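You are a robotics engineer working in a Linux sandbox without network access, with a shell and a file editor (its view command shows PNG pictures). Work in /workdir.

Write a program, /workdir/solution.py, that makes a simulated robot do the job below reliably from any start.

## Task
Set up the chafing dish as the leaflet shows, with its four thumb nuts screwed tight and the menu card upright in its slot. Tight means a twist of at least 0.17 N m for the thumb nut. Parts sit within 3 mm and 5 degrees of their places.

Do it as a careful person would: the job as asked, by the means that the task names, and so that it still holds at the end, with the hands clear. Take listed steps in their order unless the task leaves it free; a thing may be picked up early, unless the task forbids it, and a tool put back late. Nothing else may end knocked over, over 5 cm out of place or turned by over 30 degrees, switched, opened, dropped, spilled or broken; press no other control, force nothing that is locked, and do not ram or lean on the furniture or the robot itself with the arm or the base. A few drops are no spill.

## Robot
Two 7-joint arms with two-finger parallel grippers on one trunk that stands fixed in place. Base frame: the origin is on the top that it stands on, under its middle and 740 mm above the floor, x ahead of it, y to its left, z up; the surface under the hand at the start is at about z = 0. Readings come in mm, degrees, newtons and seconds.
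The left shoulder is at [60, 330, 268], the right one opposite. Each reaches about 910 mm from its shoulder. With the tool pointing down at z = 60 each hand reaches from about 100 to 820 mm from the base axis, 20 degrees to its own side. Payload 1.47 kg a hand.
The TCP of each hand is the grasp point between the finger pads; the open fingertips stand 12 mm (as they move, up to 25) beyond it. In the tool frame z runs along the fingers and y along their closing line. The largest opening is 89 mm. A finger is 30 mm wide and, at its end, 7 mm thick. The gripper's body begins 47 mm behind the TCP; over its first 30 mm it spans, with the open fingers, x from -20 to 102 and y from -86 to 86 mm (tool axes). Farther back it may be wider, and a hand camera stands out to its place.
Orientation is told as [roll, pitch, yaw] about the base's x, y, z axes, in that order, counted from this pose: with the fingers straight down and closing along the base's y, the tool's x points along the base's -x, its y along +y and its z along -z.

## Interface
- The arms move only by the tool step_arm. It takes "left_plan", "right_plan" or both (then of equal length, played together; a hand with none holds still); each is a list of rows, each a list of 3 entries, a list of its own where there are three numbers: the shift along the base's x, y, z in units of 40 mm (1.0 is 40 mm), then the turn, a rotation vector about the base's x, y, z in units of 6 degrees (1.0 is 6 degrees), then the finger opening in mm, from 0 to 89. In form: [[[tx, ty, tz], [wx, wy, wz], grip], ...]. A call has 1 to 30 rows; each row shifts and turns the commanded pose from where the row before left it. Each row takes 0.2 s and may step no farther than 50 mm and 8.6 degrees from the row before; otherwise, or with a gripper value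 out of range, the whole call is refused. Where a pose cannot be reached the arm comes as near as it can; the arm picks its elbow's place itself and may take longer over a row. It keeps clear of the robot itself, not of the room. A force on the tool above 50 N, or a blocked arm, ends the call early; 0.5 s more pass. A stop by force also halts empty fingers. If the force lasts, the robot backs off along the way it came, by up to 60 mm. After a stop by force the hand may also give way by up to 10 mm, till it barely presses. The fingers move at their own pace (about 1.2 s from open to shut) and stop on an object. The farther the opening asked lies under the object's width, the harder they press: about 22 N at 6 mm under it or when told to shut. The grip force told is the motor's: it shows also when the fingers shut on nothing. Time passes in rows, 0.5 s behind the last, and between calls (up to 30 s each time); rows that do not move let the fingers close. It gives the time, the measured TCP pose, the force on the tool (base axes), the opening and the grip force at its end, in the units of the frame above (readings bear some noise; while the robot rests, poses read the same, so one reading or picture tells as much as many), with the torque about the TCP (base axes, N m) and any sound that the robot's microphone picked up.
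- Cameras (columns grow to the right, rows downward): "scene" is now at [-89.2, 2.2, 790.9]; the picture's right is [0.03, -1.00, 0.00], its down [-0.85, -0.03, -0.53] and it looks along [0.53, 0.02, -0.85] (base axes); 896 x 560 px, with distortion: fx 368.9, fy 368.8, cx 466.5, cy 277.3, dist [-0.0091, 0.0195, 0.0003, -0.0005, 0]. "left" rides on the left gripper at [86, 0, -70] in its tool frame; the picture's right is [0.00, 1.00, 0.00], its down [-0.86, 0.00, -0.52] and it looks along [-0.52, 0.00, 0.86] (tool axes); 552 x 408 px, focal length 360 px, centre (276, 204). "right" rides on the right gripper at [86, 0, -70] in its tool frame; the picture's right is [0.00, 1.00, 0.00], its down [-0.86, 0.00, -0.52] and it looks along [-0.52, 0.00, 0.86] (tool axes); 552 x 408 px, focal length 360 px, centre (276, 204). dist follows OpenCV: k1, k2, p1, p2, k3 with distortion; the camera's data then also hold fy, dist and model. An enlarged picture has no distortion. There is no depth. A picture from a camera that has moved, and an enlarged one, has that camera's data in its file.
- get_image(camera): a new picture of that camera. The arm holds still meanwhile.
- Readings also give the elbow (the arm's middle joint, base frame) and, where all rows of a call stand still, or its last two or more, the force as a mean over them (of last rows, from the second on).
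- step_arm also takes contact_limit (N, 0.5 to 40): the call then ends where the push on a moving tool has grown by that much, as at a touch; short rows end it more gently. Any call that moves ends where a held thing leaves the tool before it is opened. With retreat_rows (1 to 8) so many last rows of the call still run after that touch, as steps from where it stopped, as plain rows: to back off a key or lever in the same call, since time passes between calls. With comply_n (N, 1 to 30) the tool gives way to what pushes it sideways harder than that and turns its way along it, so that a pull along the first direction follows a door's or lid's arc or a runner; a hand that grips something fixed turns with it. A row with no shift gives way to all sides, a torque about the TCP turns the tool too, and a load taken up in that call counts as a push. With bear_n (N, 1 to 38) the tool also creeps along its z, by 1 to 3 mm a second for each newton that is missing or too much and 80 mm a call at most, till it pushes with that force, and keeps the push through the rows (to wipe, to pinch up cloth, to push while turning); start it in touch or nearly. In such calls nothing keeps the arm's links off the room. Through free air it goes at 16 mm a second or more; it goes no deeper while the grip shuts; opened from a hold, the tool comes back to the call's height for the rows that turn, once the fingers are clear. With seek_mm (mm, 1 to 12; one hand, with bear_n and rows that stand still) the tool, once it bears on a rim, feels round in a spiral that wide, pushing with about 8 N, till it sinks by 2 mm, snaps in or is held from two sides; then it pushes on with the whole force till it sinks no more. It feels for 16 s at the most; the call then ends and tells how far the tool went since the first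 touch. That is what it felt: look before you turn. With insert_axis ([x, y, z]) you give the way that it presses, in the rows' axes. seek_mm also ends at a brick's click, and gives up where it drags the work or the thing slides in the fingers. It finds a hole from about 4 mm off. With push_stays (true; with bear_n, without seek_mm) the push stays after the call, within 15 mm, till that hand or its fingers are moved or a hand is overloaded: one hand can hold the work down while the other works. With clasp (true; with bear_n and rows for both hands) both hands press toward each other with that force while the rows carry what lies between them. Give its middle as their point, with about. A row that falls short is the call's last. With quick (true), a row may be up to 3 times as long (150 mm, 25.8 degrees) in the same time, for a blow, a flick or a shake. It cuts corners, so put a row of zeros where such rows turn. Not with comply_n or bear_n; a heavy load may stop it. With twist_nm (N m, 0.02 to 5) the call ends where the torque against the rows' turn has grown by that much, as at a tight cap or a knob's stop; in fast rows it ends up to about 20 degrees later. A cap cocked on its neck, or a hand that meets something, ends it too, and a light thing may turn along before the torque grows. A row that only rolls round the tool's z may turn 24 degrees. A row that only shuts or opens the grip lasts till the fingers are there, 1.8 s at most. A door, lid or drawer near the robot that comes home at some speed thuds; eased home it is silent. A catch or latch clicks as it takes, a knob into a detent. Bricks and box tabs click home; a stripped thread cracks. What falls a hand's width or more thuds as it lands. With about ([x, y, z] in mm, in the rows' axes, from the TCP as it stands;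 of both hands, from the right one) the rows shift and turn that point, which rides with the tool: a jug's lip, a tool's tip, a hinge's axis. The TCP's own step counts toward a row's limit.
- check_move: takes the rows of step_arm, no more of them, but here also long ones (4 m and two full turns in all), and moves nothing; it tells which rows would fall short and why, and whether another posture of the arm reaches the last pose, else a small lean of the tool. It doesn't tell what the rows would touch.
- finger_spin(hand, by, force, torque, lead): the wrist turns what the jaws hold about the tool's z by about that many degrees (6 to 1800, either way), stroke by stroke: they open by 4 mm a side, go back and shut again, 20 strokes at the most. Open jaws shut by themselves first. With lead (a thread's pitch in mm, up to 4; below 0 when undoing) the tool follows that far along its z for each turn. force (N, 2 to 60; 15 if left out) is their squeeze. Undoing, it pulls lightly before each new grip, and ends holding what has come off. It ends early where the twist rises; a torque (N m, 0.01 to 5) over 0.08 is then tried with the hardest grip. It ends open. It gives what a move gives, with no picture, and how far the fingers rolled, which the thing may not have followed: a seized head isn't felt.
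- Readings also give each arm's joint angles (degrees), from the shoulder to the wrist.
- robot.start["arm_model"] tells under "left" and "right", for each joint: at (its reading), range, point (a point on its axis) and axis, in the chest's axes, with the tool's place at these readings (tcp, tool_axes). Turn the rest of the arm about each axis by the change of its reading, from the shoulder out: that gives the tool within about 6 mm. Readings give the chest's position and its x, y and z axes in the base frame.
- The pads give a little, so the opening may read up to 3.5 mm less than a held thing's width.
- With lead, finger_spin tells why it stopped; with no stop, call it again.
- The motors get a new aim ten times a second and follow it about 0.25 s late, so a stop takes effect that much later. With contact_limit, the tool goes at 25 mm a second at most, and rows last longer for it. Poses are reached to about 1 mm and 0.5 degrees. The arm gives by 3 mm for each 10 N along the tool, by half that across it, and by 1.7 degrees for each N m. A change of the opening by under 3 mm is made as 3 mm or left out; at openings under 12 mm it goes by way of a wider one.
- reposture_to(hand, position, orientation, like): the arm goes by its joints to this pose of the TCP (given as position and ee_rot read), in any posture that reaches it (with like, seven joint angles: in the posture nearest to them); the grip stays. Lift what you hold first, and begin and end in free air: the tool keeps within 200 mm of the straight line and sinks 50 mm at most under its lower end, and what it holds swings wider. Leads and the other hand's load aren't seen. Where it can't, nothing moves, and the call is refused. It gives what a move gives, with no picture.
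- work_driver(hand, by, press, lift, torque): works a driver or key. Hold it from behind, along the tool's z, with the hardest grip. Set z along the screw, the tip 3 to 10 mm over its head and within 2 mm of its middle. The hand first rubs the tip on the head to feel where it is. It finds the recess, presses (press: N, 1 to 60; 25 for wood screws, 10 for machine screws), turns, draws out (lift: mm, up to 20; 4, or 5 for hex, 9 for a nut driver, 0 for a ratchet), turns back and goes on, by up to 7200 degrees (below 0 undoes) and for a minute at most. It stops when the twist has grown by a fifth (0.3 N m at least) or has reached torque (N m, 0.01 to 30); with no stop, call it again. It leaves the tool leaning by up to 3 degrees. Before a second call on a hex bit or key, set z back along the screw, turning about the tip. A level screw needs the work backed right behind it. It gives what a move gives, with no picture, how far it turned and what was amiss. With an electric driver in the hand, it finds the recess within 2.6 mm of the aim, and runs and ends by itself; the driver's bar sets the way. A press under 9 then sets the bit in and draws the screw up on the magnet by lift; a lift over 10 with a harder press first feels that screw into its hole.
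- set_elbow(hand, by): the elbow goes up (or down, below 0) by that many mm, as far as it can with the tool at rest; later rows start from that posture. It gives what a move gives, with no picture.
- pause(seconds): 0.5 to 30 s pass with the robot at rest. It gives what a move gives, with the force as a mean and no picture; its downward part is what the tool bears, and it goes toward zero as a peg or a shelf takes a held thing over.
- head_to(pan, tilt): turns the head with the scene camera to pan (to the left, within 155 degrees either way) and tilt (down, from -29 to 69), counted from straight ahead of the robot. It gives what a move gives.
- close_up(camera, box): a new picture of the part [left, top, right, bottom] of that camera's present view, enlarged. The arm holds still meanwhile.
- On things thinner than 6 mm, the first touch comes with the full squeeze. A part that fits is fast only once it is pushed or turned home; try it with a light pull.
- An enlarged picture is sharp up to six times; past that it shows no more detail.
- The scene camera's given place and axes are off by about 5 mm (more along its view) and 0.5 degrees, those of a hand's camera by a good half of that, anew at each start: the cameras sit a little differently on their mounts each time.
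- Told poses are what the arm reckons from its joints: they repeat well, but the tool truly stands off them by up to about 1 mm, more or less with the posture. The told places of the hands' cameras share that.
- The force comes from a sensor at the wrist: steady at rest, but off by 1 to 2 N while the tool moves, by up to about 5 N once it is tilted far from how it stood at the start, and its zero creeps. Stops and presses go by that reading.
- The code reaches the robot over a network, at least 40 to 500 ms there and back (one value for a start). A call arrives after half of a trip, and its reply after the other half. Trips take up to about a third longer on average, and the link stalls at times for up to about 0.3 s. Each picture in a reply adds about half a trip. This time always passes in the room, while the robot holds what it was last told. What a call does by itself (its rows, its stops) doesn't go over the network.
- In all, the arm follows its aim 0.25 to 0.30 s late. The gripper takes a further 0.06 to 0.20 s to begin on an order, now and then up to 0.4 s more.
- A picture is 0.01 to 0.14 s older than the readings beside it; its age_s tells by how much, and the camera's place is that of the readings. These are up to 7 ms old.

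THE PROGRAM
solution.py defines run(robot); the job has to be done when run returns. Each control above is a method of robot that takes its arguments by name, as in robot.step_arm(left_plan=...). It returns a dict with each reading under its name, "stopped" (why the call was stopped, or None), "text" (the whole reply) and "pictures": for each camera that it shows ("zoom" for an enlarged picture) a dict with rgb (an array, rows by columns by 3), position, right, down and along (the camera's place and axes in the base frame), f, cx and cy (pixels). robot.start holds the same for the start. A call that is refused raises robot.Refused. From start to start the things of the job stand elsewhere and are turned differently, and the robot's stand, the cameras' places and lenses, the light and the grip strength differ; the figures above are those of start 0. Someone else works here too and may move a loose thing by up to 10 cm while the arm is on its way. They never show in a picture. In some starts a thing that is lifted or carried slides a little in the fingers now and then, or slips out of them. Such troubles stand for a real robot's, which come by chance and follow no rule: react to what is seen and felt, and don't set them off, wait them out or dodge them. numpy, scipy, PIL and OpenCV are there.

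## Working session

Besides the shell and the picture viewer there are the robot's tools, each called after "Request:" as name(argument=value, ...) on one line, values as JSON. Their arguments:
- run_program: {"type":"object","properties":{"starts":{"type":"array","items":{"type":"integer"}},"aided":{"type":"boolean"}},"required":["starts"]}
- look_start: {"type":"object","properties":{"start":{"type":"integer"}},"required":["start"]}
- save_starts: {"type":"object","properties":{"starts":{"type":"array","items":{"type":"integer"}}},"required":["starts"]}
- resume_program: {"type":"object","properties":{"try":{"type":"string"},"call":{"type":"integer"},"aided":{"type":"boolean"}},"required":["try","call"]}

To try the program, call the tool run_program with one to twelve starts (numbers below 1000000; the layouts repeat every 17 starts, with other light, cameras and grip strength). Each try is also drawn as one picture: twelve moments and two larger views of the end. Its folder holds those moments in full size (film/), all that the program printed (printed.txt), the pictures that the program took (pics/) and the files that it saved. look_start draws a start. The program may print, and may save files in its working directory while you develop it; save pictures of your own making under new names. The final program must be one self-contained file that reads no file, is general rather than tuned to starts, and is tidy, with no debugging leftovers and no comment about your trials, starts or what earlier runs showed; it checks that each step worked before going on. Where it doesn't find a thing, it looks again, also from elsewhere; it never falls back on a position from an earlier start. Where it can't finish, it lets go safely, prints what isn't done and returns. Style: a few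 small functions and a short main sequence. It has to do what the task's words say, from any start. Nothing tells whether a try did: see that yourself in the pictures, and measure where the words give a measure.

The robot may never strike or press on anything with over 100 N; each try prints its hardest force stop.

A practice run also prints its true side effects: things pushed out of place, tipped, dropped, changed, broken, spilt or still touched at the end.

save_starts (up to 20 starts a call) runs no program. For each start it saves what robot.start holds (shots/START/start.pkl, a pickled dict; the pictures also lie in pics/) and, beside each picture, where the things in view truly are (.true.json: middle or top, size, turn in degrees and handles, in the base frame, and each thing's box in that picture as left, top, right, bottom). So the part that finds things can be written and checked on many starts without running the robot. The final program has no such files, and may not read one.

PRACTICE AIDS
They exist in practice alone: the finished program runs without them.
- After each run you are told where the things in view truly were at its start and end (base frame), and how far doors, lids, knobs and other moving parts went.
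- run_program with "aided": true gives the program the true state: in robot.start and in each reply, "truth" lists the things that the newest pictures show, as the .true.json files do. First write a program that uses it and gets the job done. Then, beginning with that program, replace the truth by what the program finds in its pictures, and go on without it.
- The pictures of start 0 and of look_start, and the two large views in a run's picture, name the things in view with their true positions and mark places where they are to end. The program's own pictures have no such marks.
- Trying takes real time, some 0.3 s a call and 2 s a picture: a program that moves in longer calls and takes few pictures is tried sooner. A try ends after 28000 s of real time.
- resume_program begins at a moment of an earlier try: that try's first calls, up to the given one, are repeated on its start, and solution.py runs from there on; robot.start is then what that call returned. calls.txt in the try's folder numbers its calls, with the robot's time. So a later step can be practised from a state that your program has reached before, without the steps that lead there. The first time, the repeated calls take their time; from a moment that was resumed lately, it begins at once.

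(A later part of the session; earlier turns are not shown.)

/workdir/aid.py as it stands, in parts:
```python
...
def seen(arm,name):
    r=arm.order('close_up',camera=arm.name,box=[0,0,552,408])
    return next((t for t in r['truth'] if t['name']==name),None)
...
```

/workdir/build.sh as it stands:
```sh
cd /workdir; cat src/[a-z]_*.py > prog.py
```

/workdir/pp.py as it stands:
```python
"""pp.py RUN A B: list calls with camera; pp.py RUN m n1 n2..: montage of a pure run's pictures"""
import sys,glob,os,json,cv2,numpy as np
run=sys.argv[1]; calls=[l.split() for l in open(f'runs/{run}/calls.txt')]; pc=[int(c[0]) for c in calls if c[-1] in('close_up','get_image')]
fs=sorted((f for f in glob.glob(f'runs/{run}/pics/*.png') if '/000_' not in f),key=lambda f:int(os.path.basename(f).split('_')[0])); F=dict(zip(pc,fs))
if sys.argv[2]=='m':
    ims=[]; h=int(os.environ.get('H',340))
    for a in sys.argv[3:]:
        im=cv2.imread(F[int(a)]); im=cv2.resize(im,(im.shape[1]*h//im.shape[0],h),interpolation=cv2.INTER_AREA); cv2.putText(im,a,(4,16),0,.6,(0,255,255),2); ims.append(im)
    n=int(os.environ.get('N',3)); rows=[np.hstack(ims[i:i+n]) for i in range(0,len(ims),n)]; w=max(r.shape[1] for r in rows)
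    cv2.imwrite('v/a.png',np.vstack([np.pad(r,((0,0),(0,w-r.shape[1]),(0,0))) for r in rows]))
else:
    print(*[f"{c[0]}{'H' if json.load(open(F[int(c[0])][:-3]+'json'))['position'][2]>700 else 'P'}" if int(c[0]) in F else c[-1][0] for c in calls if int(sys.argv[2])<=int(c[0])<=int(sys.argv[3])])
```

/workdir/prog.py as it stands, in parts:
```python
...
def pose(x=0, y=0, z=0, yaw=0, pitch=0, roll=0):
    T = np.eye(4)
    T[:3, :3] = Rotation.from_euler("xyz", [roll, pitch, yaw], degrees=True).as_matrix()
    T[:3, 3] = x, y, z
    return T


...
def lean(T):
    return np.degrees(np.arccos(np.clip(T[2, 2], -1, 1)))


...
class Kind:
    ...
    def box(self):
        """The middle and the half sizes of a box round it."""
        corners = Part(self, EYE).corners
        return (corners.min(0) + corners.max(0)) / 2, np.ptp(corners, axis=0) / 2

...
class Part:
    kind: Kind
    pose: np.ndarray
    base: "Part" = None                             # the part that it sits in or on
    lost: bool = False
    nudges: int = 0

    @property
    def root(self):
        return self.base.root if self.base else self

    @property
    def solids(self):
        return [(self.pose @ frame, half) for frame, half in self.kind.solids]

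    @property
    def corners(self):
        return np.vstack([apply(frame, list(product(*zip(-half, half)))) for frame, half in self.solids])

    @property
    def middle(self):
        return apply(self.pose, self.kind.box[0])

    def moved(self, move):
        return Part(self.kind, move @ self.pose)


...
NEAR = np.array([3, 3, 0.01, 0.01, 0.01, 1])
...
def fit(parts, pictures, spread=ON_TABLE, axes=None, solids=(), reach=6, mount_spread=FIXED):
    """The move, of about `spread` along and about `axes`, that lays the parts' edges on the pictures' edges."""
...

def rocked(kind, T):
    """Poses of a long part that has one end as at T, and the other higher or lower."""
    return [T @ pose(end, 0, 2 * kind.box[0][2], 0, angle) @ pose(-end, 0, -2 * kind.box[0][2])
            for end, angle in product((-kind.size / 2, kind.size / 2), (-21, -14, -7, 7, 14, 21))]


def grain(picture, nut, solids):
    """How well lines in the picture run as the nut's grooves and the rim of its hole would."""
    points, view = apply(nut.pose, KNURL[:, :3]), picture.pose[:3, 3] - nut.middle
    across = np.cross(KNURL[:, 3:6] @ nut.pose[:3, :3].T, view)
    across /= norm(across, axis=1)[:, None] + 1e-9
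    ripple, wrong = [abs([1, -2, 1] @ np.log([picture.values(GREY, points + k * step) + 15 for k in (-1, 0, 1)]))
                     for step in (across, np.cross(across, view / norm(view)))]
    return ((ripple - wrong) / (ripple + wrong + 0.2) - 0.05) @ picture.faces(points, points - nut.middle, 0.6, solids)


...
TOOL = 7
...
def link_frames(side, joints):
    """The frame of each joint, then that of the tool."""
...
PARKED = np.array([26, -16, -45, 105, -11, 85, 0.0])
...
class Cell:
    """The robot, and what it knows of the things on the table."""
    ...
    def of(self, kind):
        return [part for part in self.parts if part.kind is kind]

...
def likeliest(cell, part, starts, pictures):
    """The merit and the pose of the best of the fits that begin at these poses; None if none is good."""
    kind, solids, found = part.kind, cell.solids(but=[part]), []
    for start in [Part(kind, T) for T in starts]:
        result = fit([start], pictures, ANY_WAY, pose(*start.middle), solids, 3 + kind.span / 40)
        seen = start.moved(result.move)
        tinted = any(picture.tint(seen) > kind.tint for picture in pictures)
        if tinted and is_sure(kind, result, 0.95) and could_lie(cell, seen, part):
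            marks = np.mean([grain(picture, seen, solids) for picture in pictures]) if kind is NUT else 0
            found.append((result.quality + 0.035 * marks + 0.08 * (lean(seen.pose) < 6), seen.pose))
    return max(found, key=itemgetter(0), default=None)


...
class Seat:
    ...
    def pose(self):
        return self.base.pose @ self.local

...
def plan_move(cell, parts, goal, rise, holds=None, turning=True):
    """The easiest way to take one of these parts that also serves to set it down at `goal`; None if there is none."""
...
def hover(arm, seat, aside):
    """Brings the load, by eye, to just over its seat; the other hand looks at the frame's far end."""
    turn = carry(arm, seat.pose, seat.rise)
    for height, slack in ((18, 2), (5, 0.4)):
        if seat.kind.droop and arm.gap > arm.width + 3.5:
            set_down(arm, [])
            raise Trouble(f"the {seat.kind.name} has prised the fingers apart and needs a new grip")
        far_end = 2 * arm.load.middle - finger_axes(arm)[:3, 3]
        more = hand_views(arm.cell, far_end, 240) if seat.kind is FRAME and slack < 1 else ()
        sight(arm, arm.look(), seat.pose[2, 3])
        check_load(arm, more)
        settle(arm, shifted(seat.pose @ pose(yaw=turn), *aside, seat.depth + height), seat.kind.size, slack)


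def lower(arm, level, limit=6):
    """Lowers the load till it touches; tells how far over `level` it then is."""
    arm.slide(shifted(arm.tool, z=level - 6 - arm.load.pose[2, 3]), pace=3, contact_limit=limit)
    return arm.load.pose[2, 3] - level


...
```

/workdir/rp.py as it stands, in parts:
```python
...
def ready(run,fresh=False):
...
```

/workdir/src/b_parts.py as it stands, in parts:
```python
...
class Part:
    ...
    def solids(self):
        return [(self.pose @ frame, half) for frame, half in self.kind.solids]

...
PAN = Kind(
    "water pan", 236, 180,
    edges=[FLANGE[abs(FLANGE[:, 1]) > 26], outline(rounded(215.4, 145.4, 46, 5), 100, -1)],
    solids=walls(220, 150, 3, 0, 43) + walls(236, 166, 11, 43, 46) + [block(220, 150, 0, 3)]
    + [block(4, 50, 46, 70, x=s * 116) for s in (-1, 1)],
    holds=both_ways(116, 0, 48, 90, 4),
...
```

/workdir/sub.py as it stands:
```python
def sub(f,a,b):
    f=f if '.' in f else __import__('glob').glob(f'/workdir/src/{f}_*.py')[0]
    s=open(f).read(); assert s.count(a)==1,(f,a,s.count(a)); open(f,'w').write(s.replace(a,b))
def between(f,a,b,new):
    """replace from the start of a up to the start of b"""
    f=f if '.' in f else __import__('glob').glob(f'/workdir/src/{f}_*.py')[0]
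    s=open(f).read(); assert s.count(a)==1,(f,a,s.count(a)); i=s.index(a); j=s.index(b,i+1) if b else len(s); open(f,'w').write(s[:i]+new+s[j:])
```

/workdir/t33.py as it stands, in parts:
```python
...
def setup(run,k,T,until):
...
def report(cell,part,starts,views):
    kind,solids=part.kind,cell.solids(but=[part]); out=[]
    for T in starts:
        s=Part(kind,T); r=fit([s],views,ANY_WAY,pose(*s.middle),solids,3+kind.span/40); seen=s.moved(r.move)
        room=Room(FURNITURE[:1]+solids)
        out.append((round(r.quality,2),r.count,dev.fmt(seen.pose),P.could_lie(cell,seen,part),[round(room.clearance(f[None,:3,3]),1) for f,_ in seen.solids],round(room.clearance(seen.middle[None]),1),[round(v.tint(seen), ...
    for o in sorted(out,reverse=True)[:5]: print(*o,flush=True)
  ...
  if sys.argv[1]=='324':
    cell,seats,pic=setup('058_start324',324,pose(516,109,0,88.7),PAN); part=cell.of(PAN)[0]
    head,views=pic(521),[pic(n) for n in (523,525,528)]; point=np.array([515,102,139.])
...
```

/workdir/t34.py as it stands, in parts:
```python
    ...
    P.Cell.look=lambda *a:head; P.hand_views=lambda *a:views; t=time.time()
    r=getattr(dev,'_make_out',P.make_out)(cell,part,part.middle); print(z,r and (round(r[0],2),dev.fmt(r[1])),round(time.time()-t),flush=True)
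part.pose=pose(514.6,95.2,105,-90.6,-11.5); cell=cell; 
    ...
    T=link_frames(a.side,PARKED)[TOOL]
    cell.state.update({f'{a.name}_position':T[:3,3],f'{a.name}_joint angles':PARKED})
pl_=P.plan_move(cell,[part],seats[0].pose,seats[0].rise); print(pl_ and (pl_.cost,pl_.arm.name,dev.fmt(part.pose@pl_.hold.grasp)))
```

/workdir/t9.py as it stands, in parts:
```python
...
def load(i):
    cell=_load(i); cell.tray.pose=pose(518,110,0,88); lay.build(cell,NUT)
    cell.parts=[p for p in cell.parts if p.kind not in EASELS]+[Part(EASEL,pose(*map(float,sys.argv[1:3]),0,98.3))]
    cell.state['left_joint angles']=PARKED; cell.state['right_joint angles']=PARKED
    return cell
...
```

View /workdir/v/a.png

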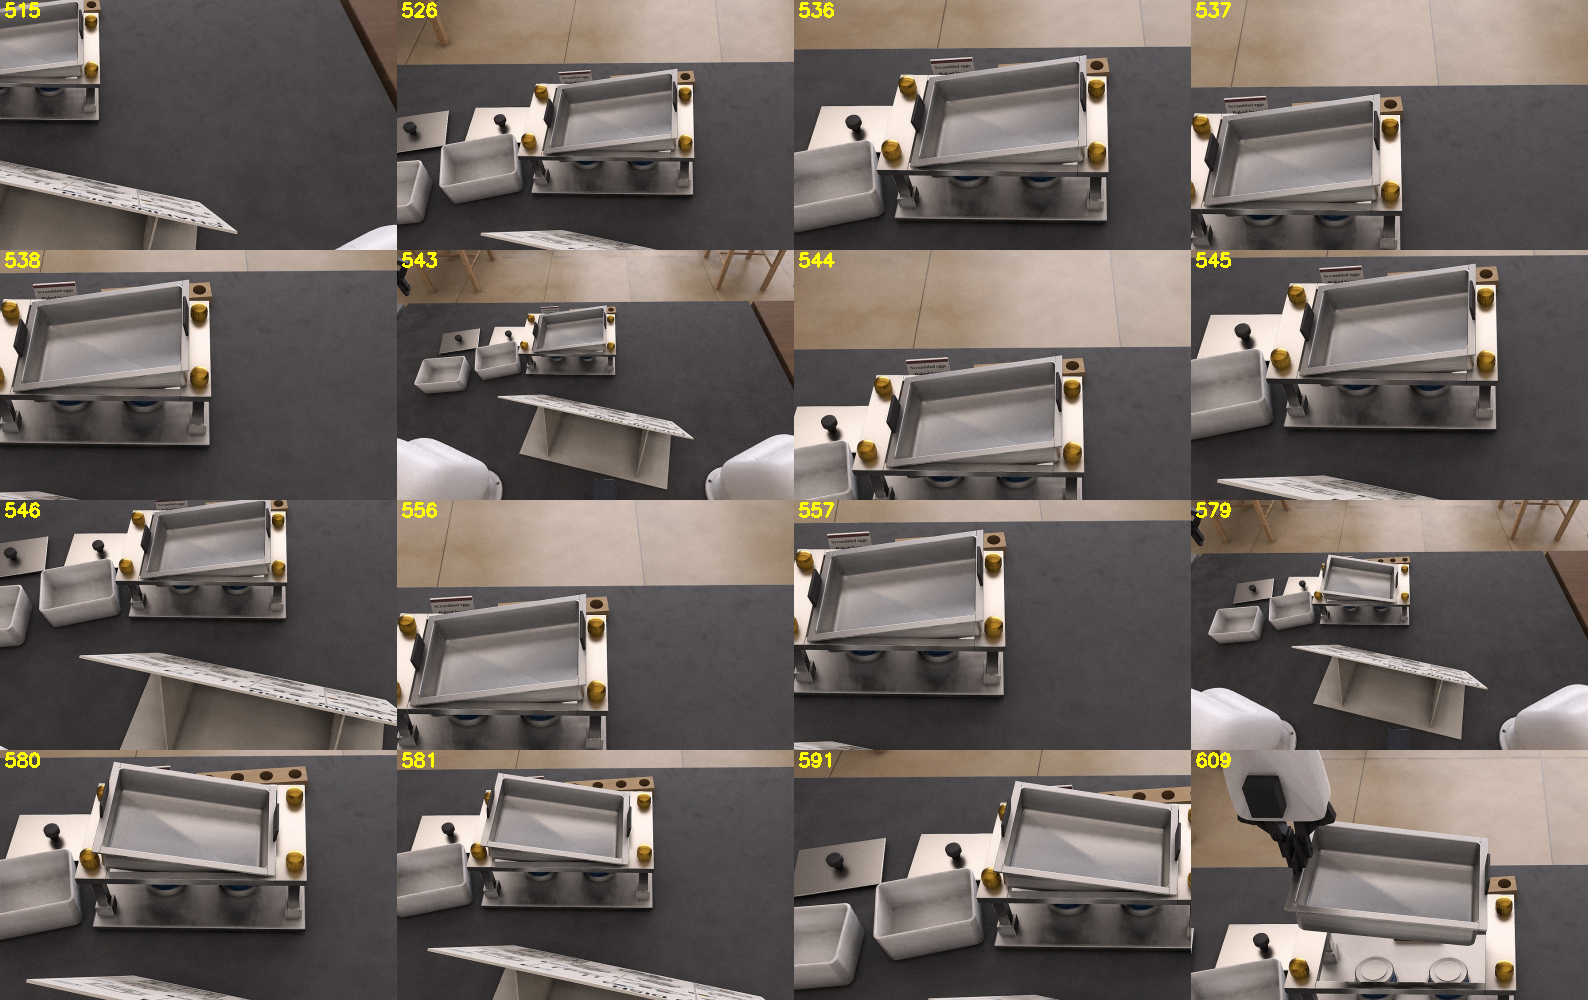

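```bash
cd /workdir && export OMP_NUM_THREADS=1 && cat > t35.py <<'E'
from t33 import *
_p=pl.pics; rp.ready('058_start324'); 
cell,seats,pic=None,None,None
import t33
pl.pics=lambda r:_p('060_start324')
cell,seats,pic=setup('058_start324',324,pose(518,109.5,0,88.7),PAN); part=cell.of(PAN)[0]
z,ns={'a':(130,(619,621,623,626)),'b':(105,(633,635,637,640))}[sys.argv[1]]
part.pose=pose(518,109,z,88.7); part.lost=True
head,views=pic(ns[0]),[pic(n,0) for n in ns[1:]]
P.Cell.look=lambda *a:head; P.hand_views=lambda *a:views
r=getattr(dev,'_make_out',P.make_out)(cell,part,part.middle); print(z,r and (round(r[0],2),dev.fmt(r[1])),flush=True)
if r:
    f=fit([Part(PAN,r[1])],[head],NEAR,solids=cell.solids([part])); print('head',f.quality,f.count); report(cell,part,[r[1]],views)
    part.pose=r[1]
    for a in cell.arms:
        T=link_frames(a.side,PARKED)[TOOL]; cell.state.update({f'{a.name}_position':T[:3,3],f'{a.name}_joint angles':PARKED})
    q=P.plan_move(cell,[part],seats[0].pose,seats[0].rise); print(q and (q.cost,q.arm.name))
report(cell,part,[pose(515,110,139,89,0,a)@pose(z=-35) for a in (-16,16)],views)
E
for k in a b; do (timeout 60 python t35.py $k 2>&1 | sed 's/\[np.float.*//' > t35$k.out) & done; N=4 H=270 python pp.py 060_start324 m 619 621 623 626; wait; cat t35a.out t35b.out
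```

```text
130 (np.float64(0.67), '(505.2 110.9 105.9|15.8 0.3 88.9)')
head 0.8789237668161435 220
0.67 506 (505.2 110.9 105.9|15.8 0.3 88.9) True 
(np.float64(4.184907226178038), 'left')
0.67 506 (505.2 110.9 105.9|15.8 0.3 88.9) True 
0.32 433 (522.4 109.9 110.4|-9.9 -0.2 88.9) True 
105 None
0.7 442 (504.9 110.3 105.7|15.4 0.4 88.8) True 
0.26 453 (524.3 110.5 106.6|-15.7 -0.6 88.7) True 
```

View /workdir/v/a.png

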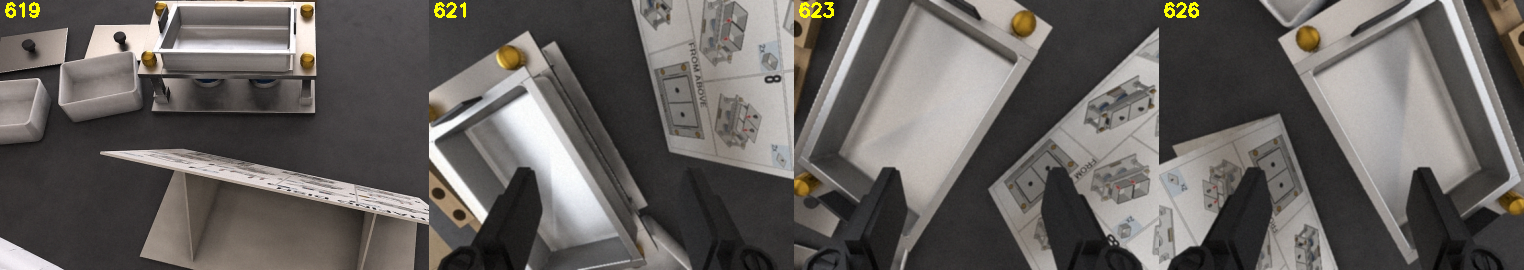

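```bash
cd /workdir && export OMP_NUM_THREADS=1 && cat > ed.py <<'E'
from sub import *
between('c','def rocked','def grain(','''def rocked(kind, T):
    """Poses of a large part that has one edge of its rim as at T, and the opposite one higher or lower."""
    x, y, z = kind.box[0] + kind.box[1]
    ends = [pose(s * x, 0, z, pitch=angle) for s, angle in product((-1, 1), (-21, -14, -7, 7, 14, 21))]
    sides = [pose(0, s * y, z, roll=angle) for s, angle in product((-1, 1), (-18, -12, 12, 18))]
    return [T @ turn @ pose(*-turn[:3, 3]) for turn in ends + sides]


''')
sub('f','''            found.append((result.quality + 0.035 * marks + 0.08 * (lean(seen.pose) < 6), seen.pose))
''','''            odds = 0.08 * (lean(seen.pose) < 6) - 0.12 * (kind is PAN and lean(seen.pose) > 55)
            found.append((result.quality + 0.035 * marks + odds, seen.pose))
''')
sub('b','    nudges: int = 0\n','    nudges: int = 0\n    regrips: int = 0\n')
sub('g','''arm.gap > arm.width + 3.5:
''','''arm.gap > arm.width + 3.5 * (1 + arm.load.regrips):
            arm.load.regrips += 1
''')
E
PYTHONPATH=. python ed.py && sh build.sh && awk 'length>120' prog.py; grep -n "^def pose" -A3 prog.py; for k in a b; do (timeout 60 python t35.py $k 2>&1 | sed 's/\[np.float.*//' > t35$k.out) & done; wait; cat t35a.out t35b.out; cp prog.py solution.py; python -c "import solution; print(solution.Part(solution.PAN, solution.EYE).regrips)" && cp solution.py solution_061.py; rm -rf src_061; cp -r src src_061; diff solution_060.py solution.py
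```

```text
33:def pose(x=0, y=0, z=0, yaw=0, pitch=0, roll=0):
34-    T = np.eye(4)
35-    T[:3, :3] = Rotation.from_euler("xyz", [roll, pitch, yaw], degrees=True).as_matrix()
36-    T[:3, 3] = x, y, z
130 (np.float64(0.67), '(505.2 110.9 105.9|15.8 0.3 88.9)')
head 0.8789237668161435 220
0.67 506 (505.2 110.9 105.9|15.8 0.3 88.9) True 
(np.float64(4.184907226178038), 'left')
0.67 506 (505.2 110.9 105.9|15.8 0.3 88.9) True 
0.32 433 (522.4 109.9 110.4|-9.9 -0.2 88.9) True 
105 (np.float64(0.7), '(504.9 110.3 105.7|15.4 0.4 88.8)')
head 0.515695067264574 220
0.7 442 (504.9 110.3 105.7|15.4 0.4 88.8) True 
(np.float64(4.080947458343923), 'left')
0.7 442 (504.9 110.3 105.7|15.4 0.4 88.8) True 
0.26 453 (524.3 110.5 106.6|-15.7 -0.6 88.7) True 
0
177a178
>     regrips: int = 0
637,639c638,642
<     """Poses of a long part that has one end as at T, and the other higher or lower."""
<     return [T @ pose(end, 0, 2 * kind.box[0][2], 0, angle) @ pose(-end, 0, -2 * kind.box[0][2])
<             for end, angle in product((-kind.size / 2, kind.size / 2), (-21, -14, -7, 7, 14, 21))]
---
>     """Poses of a large part that has one edge of its rim as at T, and the opposite one higher or lower."""
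>     x, y, z = kind.box[0] + kind.box[1]
>     ends = [pose(s * x, 0, z, pitch=angle) for s, angle in product((-1, 1), (-21, -14, -7, 7, 14, 21))]
>     sides = [pose(0, s * y, z, roll=angle) for s, angle in product((-1, 1), (-18, -12, 12, 18))]
>     return [T @ turn @ pose(*-turn[:3, 3]) for turn in ends + sides]
1174c1177,1178
<             found.append((result.quality + 0.035 * marks + 0.08 * (lean(seen.pose) < 6), seen.pose))
---
>             odds = 0.08 * (lean(seen.pose) < 6) - 0.12 * (kind is PAN and lean(seen.pose) > 55)
>             found.append((result.quality + 0.035 * marks + odds, seen.pose))
1642c1646,1647
<         if seat.kind.droop and arm.gap > arm.width + 3.5:
---
>         if seat.kind.droop and arm.gap > arm.width + 3.5 * (1 + arm.load.regrips):
>             arm.load.regrips += 1
```

Request:
run_program(starts=[331,332,333,334,335,336,337,338,339,340])

```text
start 331: the program ran to its end; ended at 1753 s after 686 calls; force stops 0; side effects: none; picture: runs/061_start331/film.png
truly, at the start (base frame, mm): burner tray middle [566.0, -86.0, 17.0], turned 140.0 degrees; square leg middle [767.0, -67.0, 66.0], turned 135.0 degrees; square leg middle [732.0, -32.0, 66.0], turned 135.0 degrees; square leg middle [697.0, 4.0, 66.0], turned 135.0 degrees; square leg middle [661.0, 39.0, 66.0], turned 135.0 degrees; fuel can middle [402.0, 227.0, 21.0], turned 135.0 degrees; fuel can middle [334.0, 356.0, 21.0], turned 111.0 degrees; pan frame middle [866.0, -264.0, 6.0], turned 138.0 degrees; water pan middle [727.0, -404.0, 35.0], turned 134.0 degrees; food dish middle [284.0, -8.0, 32.0], turned -141.0 degrees; dish lid middle [364.0, 99.0, 16.0], turned -132.0 degrees; food dish middle [122.0, 113.0, 32.0], turned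 -158.0 degrees; dish lid middle [218.0, 254.0, 16.0], turned -151.0 degrees; menu card middle [594.0, 106.0, 33.0], turned 135.0 degrees; thumb nut middle [553.0, 190.0, 10.0], turned 131.0 degrees; thumb nut middle [505.0, 217.0, 10.0], turned 126.0 degrees
truly, at the end (base frame, mm): burner tray middle [541.0, -116.0, 17.0], turned 141.0 degrees; square leg middle [390.0, -83.0, 73.0], turned 49.0 degrees; square leg middle [678.0, -165.0, 73.0], turned 139.0 degrees; square leg middle [466.0, 9.0, 73.0], turned 139.0 degrees; square leg middle [602.0, -257.0, 73.0], turned 138.0 degrees; fuel can middle [577.0, -159.0, 33.0], turned 140.0 degrees; fuel can middle [492.0, -89.0, 33.0], turned 117.0 degrees; pan frame middle [535.0, -124.0, 118.0], turned 140.0 degrees; water pan middle [534.0, -124.0, 116.0], turned 141.0 degrees; food dish middle [573.0, -158.0, 117.0], turned 140.0 degrees; dish lid middle [574.0, -159.0, 157.0], turned 140.0 degrees; food dish middle [493.0, -92.0, 117.0], turned 140.0 degrees; dish lid middle [494.0, -90.0, 157.0], turned 140.0 degrees; menu card middle [598.0, -45.0, 40.0], turned 141.0 degrees; thumb nut middle [466.0, 9.0, 134.0], turned 109.0 degrees; thumb nut middle [390.0, -83.0, 134.0], turned 102.0 degrees

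start 332: the program ran to its end; ended at 1653 s after 691 calls; force stops 0; side effects: none; picture: runs/061_start332/film.png
truly, at the start (base frame, mm): burner tray middle [528.0, -102.0, 17.0], turned 128.0 degrees; square leg middle [759.0, -58.0, 66.0], turned 131.0 degrees; square leg middle [726.0, -20.0, 66.0], turned 131.0 degrees; square leg middle [694.0, 17.0, 66.0], turned 131.0 degrees; square leg middle [661.0, 55.0, 66.0], turned 131.0 degrees; fuel can middle [438.0, 278.0, 21.0], turned 126.0 degrees; fuel can middle [298.0, 343.0, 21.0], turned 174.0 degrees; pan frame middle [890.0, -272.0, 6.0], turned 138.0 degrees; water pan middle [714.0, -397.0, 35.0], turned 138.0 degrees; food dish middle [275.0, 17.0, 32.0], turned -133.0 degrees; dish lid middle [388.0, 115.0, 16.0], turned -135.0 degrees; food dish middle [95.0, 70.0, 32.0], turned -138.0 degrees; dish lid middle [225.0, 212.0, 16.0], turned -143.0 degrees; menu card middle [599.0, 127.0, 33.0], turned 131.0 degrees; thumb nut middle [527.0, 188.0, 10.0], turned 146.0 degrees; thumb nut middle [487.0, 232.0, 10.0], turned 157.0 degrees
truly, at the end (base frame, mm): burner tray middle [528.0, -102.0, 17.0], turned 128.0 degrees; square leg middle [388.0, -37.0, 73.0], turned -144.0 degrees; square leg middle [556.0, -254.0, 73.0], turned 126.0 degrees; square leg middle [482.0, 36.0, 73.0], turned 126.0 degrees; square leg middle [650.0, -180.0, 73.0], turned 126.0 degrees; fuel can middle [553.0, -153.0, 33.0], turned 117.0 degrees; pan frame middle [520.0, -109.0, 118.0], turned 127.0 degrees; water pan middle [519.0, -108.0, 116.0], turned 128.0 degrees; food dish middle [552.0, -149.0, 117.0], turned -52.0 degrees; dish lid middle [487.0, -67.0, 157.0], turned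 -52.0 degrees; food dish middle [486.0, -67.0, 117.0], turned -52.0 degrees; dish lid middle [553.0, -151.0, 157.0], turned 128.0 degrees; menu card middle [600.0, -46.0, 40.0], turned 128.0 degrees; thumb nut middle [482.0, 36.0, 134.0], turned 142.0 degrees; thumb nut middle [388.0, -37.0, 134.0], turned 136.0 degrees; thumb nut middle [650.0, -180.0, 134.0], turned 95.0 degrees
Trying again: the fuel can is not where it should be

start 333: the program ran to its end; ended at 1681 s after 755 calls; force stops 0; side effects: none; picture: runs/061_start333/film.png
truly, at the start (base frame, mm): burner tray middle [573.0, -90.0, 17.0], turned 135.0 degrees; square leg middle [788.0, -50.0, 66.0], turned 142.0 degrees; square leg middle [749.0, -19.0, 66.0], turned 142.0 degrees; square leg middle [710.0, 12.0, 66.0], turned 142.0 degrees; square leg middle [671.0, 43.0, 66.0], turned 142.0 degrees; fuel can middle [432.0, 260.0, 21.0], turned 133.0 degrees; fuel can middle [358.0, 349.0, 21.0], turned 140.0 degrees; pan frame middle [903.0, -290.0, 6.0], turned 136.0 degrees; water pan middle [723.0, -409.0, 35.0], turned 135.0 degrees; food dish middle [298.0, -7.0, 32.0], turned -129.0 degrees; dish lid middle [406.0, 105.0, 16.0], turned -143.0 degrees; food dish middle [151.0, 120.0, 32.0], turned -151.0 degrees; dish lid middle [285.0, 237.0, 16.0], turned -141.0 degrees; menu card middle [596.0, 102.0, 33.0], turned 142.0 degrees; thumb nut middle [529.0, 200.0, 10.0], turned 146.0 degrees; thumb nut middle [487.0, 226.0, 10.0], turned 138.0 degrees
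truly, at the end (base frame, mm): burner tray middle [548.0, -118.0, 17.0], turned 135.0 degrees; square leg middle [401.0, -70.0, 73.0], turned 43.0 degrees; square leg middle [486.0, 14.0, 73.0], turned -138.0 degrees; square leg middle [593.0, -266.0, 73.0], turned 133.0 degrees; square leg middle [679.0, -181.0, 73.0], turned 133.0 degrees; fuel can middle [501.0, -87.0, 33.0], turned 132.0 degrees; fuel can middle [579.0, -165.0, 33.0], turned 154.0 degrees; pan frame middle [540.0, -126.0, 118.0], turned 135.0 degrees; water pan middle [540.0, -125.0, 116.0], turned 135.0 degrees; food dish middle [578.0, -163.0, 117.0], turned -44.0 degrees; dish lid middle [578.0, -163.0, 157.0], turned 135.0 degrees; food dish middle [502.0, -89.0, 117.0], turned -45.0 degrees; dish lid middle [503.0, -87.0, 157.0], turned 135.0 degrees; menu card middle [613.0, -55.0, 40.0], turned 135.0 degrees; thumb nut middle [486.0, 14.0, 134.0], turned 140.0 degrees; thumb nut middle [401.0, -70.0, 134.0], turned 131.0 degrees
Trying again: the water pan is not where it should be

start 334: the program ran to its end; ended at 1917 s after 806 calls; force stops 0; side effects: none; picture: runs/061_start334/film.png
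truly, at the start (base frame, mm): burner tray middle [539.0, -98.0, 17.0], turned 134.0 degrees; square leg middle [747.0, -74.0, 66.0], turned 133.0 degrees; square leg middle [713.0, -37.0, 66.0], turned 133.0 degrees; square leg middle [679.0, 0.0, 66.0], turned 133.0 degrees; square leg middle [645.0, 37.0, 66.0], turned 133.0 degrees; fuel can middle [398.0, 247.0, 21.0], turned 144.0 degrees; fuel can middle [365.0, 353.0, 21.0], turned 134.0 degrees; pan frame middle [887.0, -310.0, 6.0], turned 131.0 degrees; water pan middle [716.0, -428.0, 35.0], turned 134.0 degrees; food dish middle [269.0, -7.0, 32.0], turned -131.0 degrees; dish lid middle [374.0, 101.0, 16.0], turned -146.0 degrees; food dish middle [131.0, 132.0, 32.0], turned -151.0 degrees; dish lid middle [248.0, 208.0, 16.0], turned -135.0 degrees; menu card middle [581.0, 107.0, 33.0], turned 133.0 degrees; thumb nut middle [529.0, 198.0, 10.0], turned 143.0 degrees; thumb nut middle [480.0, 239.0, 10.0], turned 127.0 degrees
truly, at the end (base frame, mm): burner tray middle [539.0, -98.0, 17.0], turned 134.0 degrees; square leg middle [393.0, -48.0, 73.0], turned 132.0 degrees; square leg middle [582.0, -246.0, 73.0], turned 131.0 degrees; square leg middle [480.0, 35.0, 73.0], turned 132.0 degrees; square leg middle [669.0, -163.0, 73.0], turned 132.0 degrees; fuel can middle [570.0, -145.0, 33.0], turned 144.0 degrees; fuel can middle [493.0, -66.0, 33.0], turned 132.0 degrees; pan frame middle [532.0, -106.0, 118.0], turned 134.0 degrees; water pan middle [531.0, -106.0, 116.0], turned 134.0 degrees; food dish middle [568.0, -144.0, 117.0], turned 133.0 degrees; dish lid middle [567.0, -143.0, 157.0], turned 134.0 degrees; food dish middle [494.0, -66.0, 117.0], turned -46.0 degrees; dish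 lid middle [494.0, -67.0, 157.0], turned 134.0 degrees; menu card middle [605.0, -36.0, 40.0], turned 134.0 degrees; thumb nut middle [480.0, 35.0, 134.0], turned 126.0 degrees; thumb nut middle [393.0, -48.0, 134.0], turned 112.0 degrees
Trying again: the pan frame has slipped
Trying again: the pan frame has slipped
Trying again: the pan frame has slipped
Trying again: the food dish is not where it should be
Trying again: the food dish is not where it should be
Trying again: no food dish can be brought to its place

start 335: the program ran to its end; ended at 1725 s after 817 calls; force stops 0; side effects: none; picture: runs/061_start335/film.png
truly, at the start (base frame, mm): burner tray middle [530.0, -110.0, 17.0], turned 144.0 degrees; square leg middle [770.0, -49.0, 66.0], turned 136.0 degrees; square leg middle [735.0, -14.0, 66.0], turned 136.0 degrees; square leg middle [699.0, 21.0, 66.0], turned 136.0 degrees; square leg middle [663.0, 56.0, 66.0], turned 136.0 degrees; fuel can middle [432.0, 276.0, 21.0], turned 147.0 degrees; fuel can middle [347.0, 340.0, 21.0], turned 142.0 degrees; pan frame middle [894.0, -260.0, 6.0], turned 133.0 degrees; water pan middle [696.0, -395.0, 35.0], turned 130.0 degrees; food dish middle [272.0, 6.0, 32.0], turned -122.0 degrees; dish lid middle [396.0, 126.0, 16.0], turned -135.0 degrees; food dish middle [173.0, 154.0, 32.0], turned -130.0 degrees; dish lid middle [267.0, 251.0, 16.0], turned -133.0 degrees; menu card middle [595.0, 122.0, 33.0], turned 136.0 degrees; thumb nut middle [538.0, 188.0, 10.0], turned 155.0 degrees; thumb nut middle [484.0, 213.0, 10.0], turned 130.0 degrees
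truly, at the end (base frame, mm): burner tray middle [530.0, -111.0, 17.0], turned 144.0 degrees; square leg middle [378.0, -87.0, 73.0], turned 52.0 degrees; square leg middle [670.0, -152.0, 73.0], turned 142.0 degrees; square leg middle [448.0, 10.0, 73.0], turned 142.0 degrees; square leg middle [599.0, -249.0, 73.0], turned 142.0 degrees; fuel can middle [569.0, -153.0, 33.0], turned 150.0 degrees; fuel can middle [479.0, -88.0, 33.0], turned 136.0 degrees; pan frame middle [524.0, -119.0, 118.0], turned 144.0 degrees; water pan middle [523.0, -119.0, 116.0], turned 143.0 degrees; food dish middle [567.0, -150.0, 117.0], turned 144.0 degrees; dish lid middle [568.0, -152.0, 157.0], turned 144.0 degrees; food dish middle [480.0, -87.0, 117.0], turned 143.0 degrees; dish lid middle [481.0, -88.0, 157.0], turned 144.0 degrees; menu card middle [585.0, -37.0, 40.0], turned 144.0 degrees; thumb nut middle [448.0, 10.0, 134.0], turned 157.0 degrees; thumb nut middle [378.0, -87.0, 134.0], turned 115.0 degrees
Trying again: the fuel can is not where it should be
Trying again: the pan frame doesn't go in
Trying again: the pan frame doesn't go in
Trying again: the pan frame doesn't go in

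start 336: the program ran to its end; ended at 1580 s after 742 calls; force stops 0; side effects: none; picture: runs/061_start336/film.png
truly, at the start (base frame, mm): burner tray middle [551.0, 93.0, 17.0], turned 84.0 degrees; square leg middle [711.0, -41.0, 66.0], turned 89.0 degrees; square leg middle [713.0, 9.0, 66.0], turned 89.0 degrees; square leg middle [714.0, 59.0, 66.0], turned 89.0 degrees; square leg middle [715.0, 109.0, 66.0], turned 89.0 degrees; fuel can middle [733.0, 433.0, 21.0], turned 87.0 degrees; fuel can middle [727.0, 565.0, 21.0], turned 87.0 degrees; pan frame middle [675.0, -245.0, 6.0], turned 90.0 degrees; water pan middle [467.0, -260.0, 35.0], turned 93.0 degrees; food dish middle [458.0, 351.0, 32.0], turned -175.0 degrees; dish lid middle [597.0, 359.0, 16.0], turned -171.0 degrees; food dish middle [353.0, 524.0, 32.0], turned 157.0 degrees; dish lid middle [605.0, 551.0, 16.0], turned -166.0 degrees; menu card middle [718.0, 204.0, 33.0], turned 89.0 degrees; thumb nut middle [756.0, 310.0, 10.0], turned 96.0 degrees; thumb nut middle [769.0, 371.0, 10.0], turned 101.0 degrees
truly, at the end (base frame, mm): burner tray middle [513.0, 96.0, 17.0], turned 84.0 degrees; square leg middle [456.0, 240.0, 73.0], turned 82.0 degrees; square leg middle [428.0, -32.0, 73.0], turned 83.0 degrees; square leg middle [547.0, -45.0, 73.0], turned 82.0 degrees; square leg middle [576.0, 228.0, 73.0], turned 82.0 degrees; fuel can middle [508.0, 152.0, 33.0], turned 81.0 degrees; fuel can middle [496.0, 42.0, 33.0], turned 82.0 degrees; pan frame middle [503.0, 97.0, 118.0], turned 84.0 degrees; water pan middle [503.0, 98.0, 116.0], turned 84.0 degrees; food dish middle [497.0, 44.0, 117.0], turned -96.0 degrees; dish lid middle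 [498.0, 44.0, 157.0], turned -96.0 degrees; food dish middle [509.0, 150.0, 117.0], turned 84.0 degrees; dish lid middle [509.0, 151.0, 157.0], turned -96.0 degrees; menu card middle [603.0, 86.0, 40.0], turned 84.0 degrees; thumb nut middle [456.0, 240.0, 134.0], turned 86.0 degrees; thumb nut middle [428.0, -32.0, 134.0], turned 95.0 degrees
Trying again: the water pan doesn't go in
Trying again: the water pan has prised the fingers apart and needs a new grip
Trying again: the dish lid is not where it should be

start 337: the program ran to its end; ended at 1820 s after 642 calls; force stops 0; side effects: none; picture: runs/061_start337/film.png
truly, at the start (base frame, mm): burner tray middle [537.0, -117.0, 17.0], turned 131.0 degrees; square leg middle [742.0, -69.0, 66.0], turned 128.0 degrees; square leg middle [711.0, -30.0, 66.0], turned 128.0 degrees; square leg middle [680.0, 10.0, 66.0], turned 128.0 degrees; square leg middle [650.0, 49.0, 66.0], turned 128.0 degrees; fuel can middle [422.0, 282.0, 21.0], turned 137.0 degrees; fuel can middle [344.0, 365.0, 21.0], turned 129.0 degrees; pan frame middle [900.0, -285.0, 6.0], turned 135.0 degrees; water pan middle [709.0, -410.0, 35.0], turned 142.0 degrees; food dish middle [317.0, 17.0, 32.0], turned -137.0 degrees; dish lid middle [385.0, 97.0, 16.0], turned -135.0 degrees; food dish middle [177.0, 133.0, 32.0], turned -130.0 degrees; dish lid middle [282.0, 240.0, 16.0], turned -126.0 degrees; menu card middle [591.0, 124.0, 33.0], turned 128.0 degrees; thumb nut middle [523.0, 189.0, 10.0], turned 137.0 degrees; thumb nut middle [505.0, 233.0, 10.0], turned 131.0 degrees
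truly, at the end (base frame, mm): burner tray middle [537.0, -117.0, 17.0], turned 131.0 degrees; square leg middle [394.0, -59.0, 73.0], turned 128.0 degrees; square leg middle [485.0, 19.0, 73.0], turned 129.0 degrees; square leg middle [573.0, -267.0, 73.0], turned 40.0 degrees; square leg middle [664.0, -189.0, 73.0], turned 129.0 degrees; fuel can middle [565.0, -165.0, 33.0], turned 133.0 degrees; fuel can middle [494.0, -83.0, 33.0], turned 125.0 degrees; pan frame middle [529.0, -126.0, 118.0], turned 131.0 degrees; water pan middle [530.0, -125.0, 116.0], turned 131.0 degrees; food dish middle [494.0, -85.0, 117.0], turned -49.0 degrees; dish lid middle [495.0, -84.0, 157.0], turned -49.0 degrees; food dish middle [565.0, -165.0, 117.0], turned -49.0 degrees; dish lid middle [565.0, -165.0, 157.0], turned -49.0 degrees; menu card middle [606.0, -57.0, 40.0], turned 131.0 degrees; thumb nut middle [485.0, 19.0, 134.0], turned 114.0 degrees; thumb nut middle [394.0, -59.0, 134.0], turned 115.0 degrees
Trying again: the thumb nut doesn't go in

start 338: the program ran to its end; ended at 183 s after 97 calls; force stops 0; side effects: none; picture: runs/061_start338/film.png
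truly, at the start (base frame, mm): burner tray middle [545.0, -101.0, 17.0], turned 133.0 degrees; square leg middle [782.0, -59.0, 66.0], turned 144.0 degrees; square leg middle [742.0, -30.0, 66.0], turned 144.0 degrees; square leg middle [701.0, -1.0, 66.0], turned 144.0 degrees; fuel can middle [427.0, 259.0, 21.0], turned 123.0 degrees; fuel can middle [362.0, 341.0, 21.0], turned 120.0 degrees; pan frame middle [872.0, -249.0, 6.0], turned 136.0 degrees; water pan middle [717.0, -405.0, 35.0], turned 127.0 degrees; food dish middle [294.0, 28.0, 32.0], turned -140.0 degrees; dish lid middle [386.0, 123.0, 16.0], turned -143.0 degrees; food dish middle [131.0, 147.0, 32.0], turned -111.0 degrees; dish lid middle [251.0, 241.0, 16.0], turned -143.0 degrees; menu card middle [585.0, 86.0, 32.0], turned 144.0 degrees; thumb nut middle [558.0, 186.0, 10.0], turned 126.0 degrees; thumb nut middle [498.0, 200.0, 10.0], turned 141.0 degrees; thumb nut middle [507.0, 134.0, 10.0], turned 103.0 degrees
truly, at the end (base frame, mm): burner tray middle [545.0, -101.0, 17.0], turned 133.0 degrees; square leg middle [782.0, -59.0, 66.0], turned 144.0 degrees; square leg middle [742.0, -30.0, 66.0], turned 144.0 degrees; square leg middle [701.0, -1.0, 66.0], turned 144.0 degrees; fuel can middle [427.0, 259.0, 21.0], turned 123.0 degrees; fuel can middle [362.0, 341.0, 21.0], turned 120.0 degrees; pan frame middle [872.0, -249.0, 6.0], turned 136.0 degrees; water pan middle [717.0, -405.0, 35.0], turned 127.0 degrees; food dish middle [294.0, 28.0, 32.0], turned -140.0 degrees; dish lid middle [386.0, 123.0, 16.0], turned -143.0 degrees; food dish middle [131.0, 147.0, 32.0], turned -111.0 degrees; dish lid middle [251.0, 241.0, 16.0], turned -143.0 degrees; menu card middle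 [585.0, 86.0, 32.0], turned 144.0 degrees; thumb nut middle [558.0, 186.0, 10.0], turned 126.0 degrees; thumb nut middle [498.0, 200.0, 10.0], turned 141.0 degrees; thumb nut middle [507.0, 134.0, 10.0], turned 103.0 degrees
Giving up: the cameras can't be calibrated on the burner tray
Not in place: fuel can, leg, pan frame, thumb nut, water pan, food dish, dish lid, menu card

start 339: the program ran to its end; ended at 1629 s after 676 calls; force stops 0; side effects: none; picture: runs/061_start339/film.png
truly, at the start (base frame, mm): burner tray middle [549.0, -81.0, 17.0], turned 140.0 degrees; square leg middle [789.0, -56.0, 66.0], turned 137.0 degrees; square leg middle [753.0, -22.0, 66.0], turned 137.0 degrees; square leg middle [716.0, 13.0, 66.0], turned 137.0 degrees; square leg middle [679.0, 47.0, 66.0], turned 137.0 degrees; fuel can middle [434.0, 281.0, 21.0], turned 145.0 degrees; fuel can middle [319.0, 341.0, 21.0], turned 140.0 degrees; pan frame middle [903.0, -270.0, 6.0], turned 133.0 degrees; water pan middle [710.0, -404.0, 35.0], turned 133.0 degrees; food dish middle [298.0, 32.0, 32.0], turned -131.0 degrees; dish lid middle [388.0, 115.0, 16.0], turned -135.0 degrees; food dish middle [122.0, 143.0, 32.0], turned -116.0 degrees; dish lid middle [237.0, 267.0, 16.0], turned -145.0 degrees; menu card middle [610.0, 111.0, 33.0], turned 137.0 degrees; thumb nut middle [533.0, 192.0, 10.0], turned 161.0 degrees; thumb nut middle [488.0, 219.0, 10.0], turned 156.0 degrees
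truly, at the end (base frame, mm): burner tray middle [548.0, -82.0, 17.0], turned 139.0 degrees; square leg middle [398.0, -47.0, 73.0], turned 47.0 degrees; square leg middle [476.0, 44.0, 73.0], turned -132.0 degrees; square leg middle [684.0, -134.0, 73.0], turned 138.0 degrees; square leg middle [606.0, -225.0, 73.0], turned 138.0 degrees; fuel can middle [583.0, -126.0, 33.0], turned 149.0 degrees; fuel can middle [499.0, -54.0, 33.0], turned 145.0 degrees; pan frame middle [541.0, -90.0, 118.0], turned 140.0 degrees; water pan middle [542.0, -91.0, 116.0], turned 140.0 degrees; food dish middle [581.0, -124.0, 117.0], turned 140.0 degrees; dish lid middle [581.0, -125.0, 157.0], turned 140.0 degrees; food dish middle [501.0, -56.0, 117.0], turned 140.0 degrees; dish lid middle [500.0, -55.0, 157.0], turned 139.0 degrees; menu card middle [608.0, -13.0, 40.0], turned 139.0 degrees; thumb nut middle [476.0, 44.0, 134.0], turned 159.0 degrees; thumb nut middle [398.0, -47.0, 134.0], turned 151.0 degrees

start 340: the program ran to its end; ended at 1750 s after 724 calls; force stops 0; side effects: none; picture: runs/061_start340/film.png
truly, at the start (base frame, mm): burner tray middle [525.0, -119.0, 17.0], turned 138.0 degrees; square leg middle [771.0, -76.0, 66.0], turned 144.0 degrees; square leg middle [731.0, -46.0, 66.0], turned 144.0 degrees; square leg middle [690.0, -17.0, 66.0], turned 144.0 degrees; square leg middle [650.0, 12.0, 66.0], turned 144.0 degrees; fuel can middle [405.0, 251.0, 21.0], turned 129.0 degrees; fuel can middle [367.0, 343.0, 21.0], turned 127.0 degrees; pan frame middle [891.0, -307.0, 6.0], turned 139.0 degrees; water pan middle [684.0, -392.0, 35.0], turned 133.0 degrees; food dish middle [288.0, 21.0, 32.0], turned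 -149.0 degrees; dish lid middle [384.0, 120.0, 16.0], turned -129.0 degrees; food dish middle [148.0, 149.0, 32.0], turned -139.0 degrees; dish lid middle [268.0, 235.0, 16.0], turned -139.0 degrees; menu card middle [573.0, 68.0, 33.0], turned 144.0 degrees; thumb nut middle [526.0, 179.0, 10.0], turned 131.0 degrees; thumb nut middle [485.0, 224.0, 10.0], turned 153.0 degrees
truly, at the end (base frame, mm): burner tray middle [524.0, -118.0, 17.0], turned 138.0 degrees; square leg middle [375.0, -79.0, 73.0], turned 46.0 degrees; square leg middle [659.0, -174.0, 73.0], turned 136.0 degrees; square leg middle [456.0, 10.0, 73.0], turned 136.0 degrees; square leg middle [578.0, -263.0, 73.0], turned 136.0 degrees; fuel can middle [557.0, -164.0, 33.0], turned 132.0 degrees; fuel can middle [477.0, -90.0, 33.0], turned 118.0 degrees; pan frame middle [517.0, -126.0, 118.0], turned 138.0 degrees; water pan middle [516.0, -126.0, 116.0], turned 138.0 degrees; food dish middle [556.0, -161.0, 117.0], turned 138.0 degrees; dish lid middle [478.0, -89.0, 157.0], turned 138.0 degrees; food dish middle [476.0, -89.0, 117.0], turned -42.0 degrees; dish lid middle [556.0, -160.0, 157.0], turned 138.0 degrees; menu card middle [585.0, -50.0, 40.0], turned 138.0 degrees; thumb nut middle [456.0, 10.0, 134.0], turned 127.0 degrees; thumb nut middle [375.0, -79.0, 134.0], turned 131.0 degrees
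Trying again: the fuel can is not where it should be
Trying again: the water pan is not where it should be
```

```bash
cd /workdir && cat ends.py; head -2 e057.txt; cat > e061.txt <<'E'
331 541 -116 141 390 -83 678 -165 466 9 602 -257 535 -124 534 -124 573 -158 493 -92 574 -159 494 -90 598 -45
332 528 -102 128 388 -37 556 -254 482 36 650 -180 520 -109 519 -108 552 -149 486 -67 487 -67 553 -151 600 -46
333 548 -118 135 401 -70 486 14 593 -266 679 -181 540 -126 540 -125 578 -163 502 -89 578 -163 503 -87 613 -55
334 539 -98 134 393 -48 582 -246 480 35 669 -163 532 -106 531 -106 568 -144 494 -66 567 -143 494 -67 605 -36
335 530 -111 144 378 -87 670 -152 448 10 599 -249 524 -119 523 -119 567 -150 480 -87 568 -152 481 -88 585 -37
336 513 96 84 456 240 428 -32 547 -45 576 228 503 97 503 98 497 44 509 150 498 44 509 151 603 86
337 537 -117 131 394 -59 485 19 573 -267 664 -189 529 -126 530 -125 494 -85 565 -165 495 -84 565 -165 606 -57
339 548 -82 139 398 -47 476 44 684 -134 606 -225 541 -90 542 -91 581 -124 501 -56 581 -125 500 -55 608 -13
340 524 -118 138 375 -79 659 -174 456 10 578 -263 517 -126 516 -126 556 -161 476 -89 478 -89 556 -160 585 -50
E
python ends.py e061.txt; ls runs/061_start334/film; python - <<'E'
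import cv2,glob,numpy as np
print(cv2.imread('runs/061_start334/film.png').shape)
E
cmp solution.py solution_061.py && echo same; grep -n -i "start[0-9]\|trial\|debug\|open(\|truth\|pickle" solution.py; wc -l solution.py
```

```text
"""ends.py FILE: errors of the end state; a line: start, tray x y yaw, 4 legs, frame, pan, 2 dishes, 2 lids, card"""
import sys,numpy as np
print('      frame pan dish dish lid lid card | pan-frame dish-pan x2 lid-dish x2')
for l in open(sys.argv[1]):
    v=np.array(l.split(),float); k,t,p=int(v[0]),v[1:4],v[4:].reshape(-1,2)@[1,1j]
    z=(p[:4]-p[:4].mean())/np.exp(1j*np.radians(t[2])); g=137*np.sign(z.real)+60j*np.sign(z.imag)
    r=np.exp(1j*(np.radians(t[2])+np.angle((z*g.conj()).sum()))); o=(p[:4].sum()+t[0]+1j*t[1]+11j*r)/5
    e=(p[4:]-o)/r; e[2:4]=sorted(e[2:4],key=np.real); e[4:6]=sorted(e[4:6],key=np.real); e-=np.array([0,0,-53,53,-53,53,-102j])[:len(e)]
    print(k,' ',*[f'{abs(x):4.1f}' for x in e],'|',*[f'{abs(e[a]-e[b]):4.1f}' for a,b in((1,0),(2,1),(3,1),(4,2),(5,3))],*(['|',*[f'{x:.1f}' for x in e[:6]]] if len(sys.argv)>2 else []))
306 524 -118 138 375 -79 578 -263 456 10 659 -174 517 -125 517 -127 554 -163 476 -92 476 -90 556 -162 585 -51
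307 527 110 89 453 -25 460 249 573 -28 579 246 517 111 516 112 516 58 518 163 516 57 518 163 618 107
      frame pan dish dish lid lid card | pan-frame dish-pan x2 lid-dish x2
331    1.0  0.1  2.0  1.5  1.6  1.1  0.8 |  1.0  2.0  1.6  1.4  2.2
332    1.0  0.8  1.7  0.6  1.5  0.5  0.4 |  1.4  1.0  1.0  2.2  1.0
333    0.3  0.8  1.1  1.2  1.1  1.1  1.0 |  1.0  0.8  1.9  0.0  2.2
334    1.1  0.5  0.4  1.3  1.0  0.5  0.9 |  1.0  0.5  1.7  1.4  1.0
335    0.6  0.9  1.0  1.6  1.9  0.3  1.1 |  1.0  1.2  0.8  2.2  1.4
336    1.3  1.2  1.2  1.7  1.9  1.8  1.1 |  1.0  1.4  0.9  1.0  1.0
337    2.0  1.4  1.7  1.2  1.7  0.6  0.6 |  1.4  0.5  1.5  0.0  1.4
339    0.5  1.2  1.0  0.3  0.2  1.2  0.7 |  1.4  1.9  0.9  1.0  1.4
340    0.4  1.0  1.1  2.5  2.0  1.9  1.0 |  1.0  1.0  1.6  1.0  2.0
00_0s.png
01_62s.png
02_106s.png
03_175s.png
04_244s.png
05_347s.png
06_526s.png
07_773s.png
08_1185s.png
09_1460s.png
10_1705s.png
11_1917s.png
(1000, 1280, 3)
same
2171 solution.py
```

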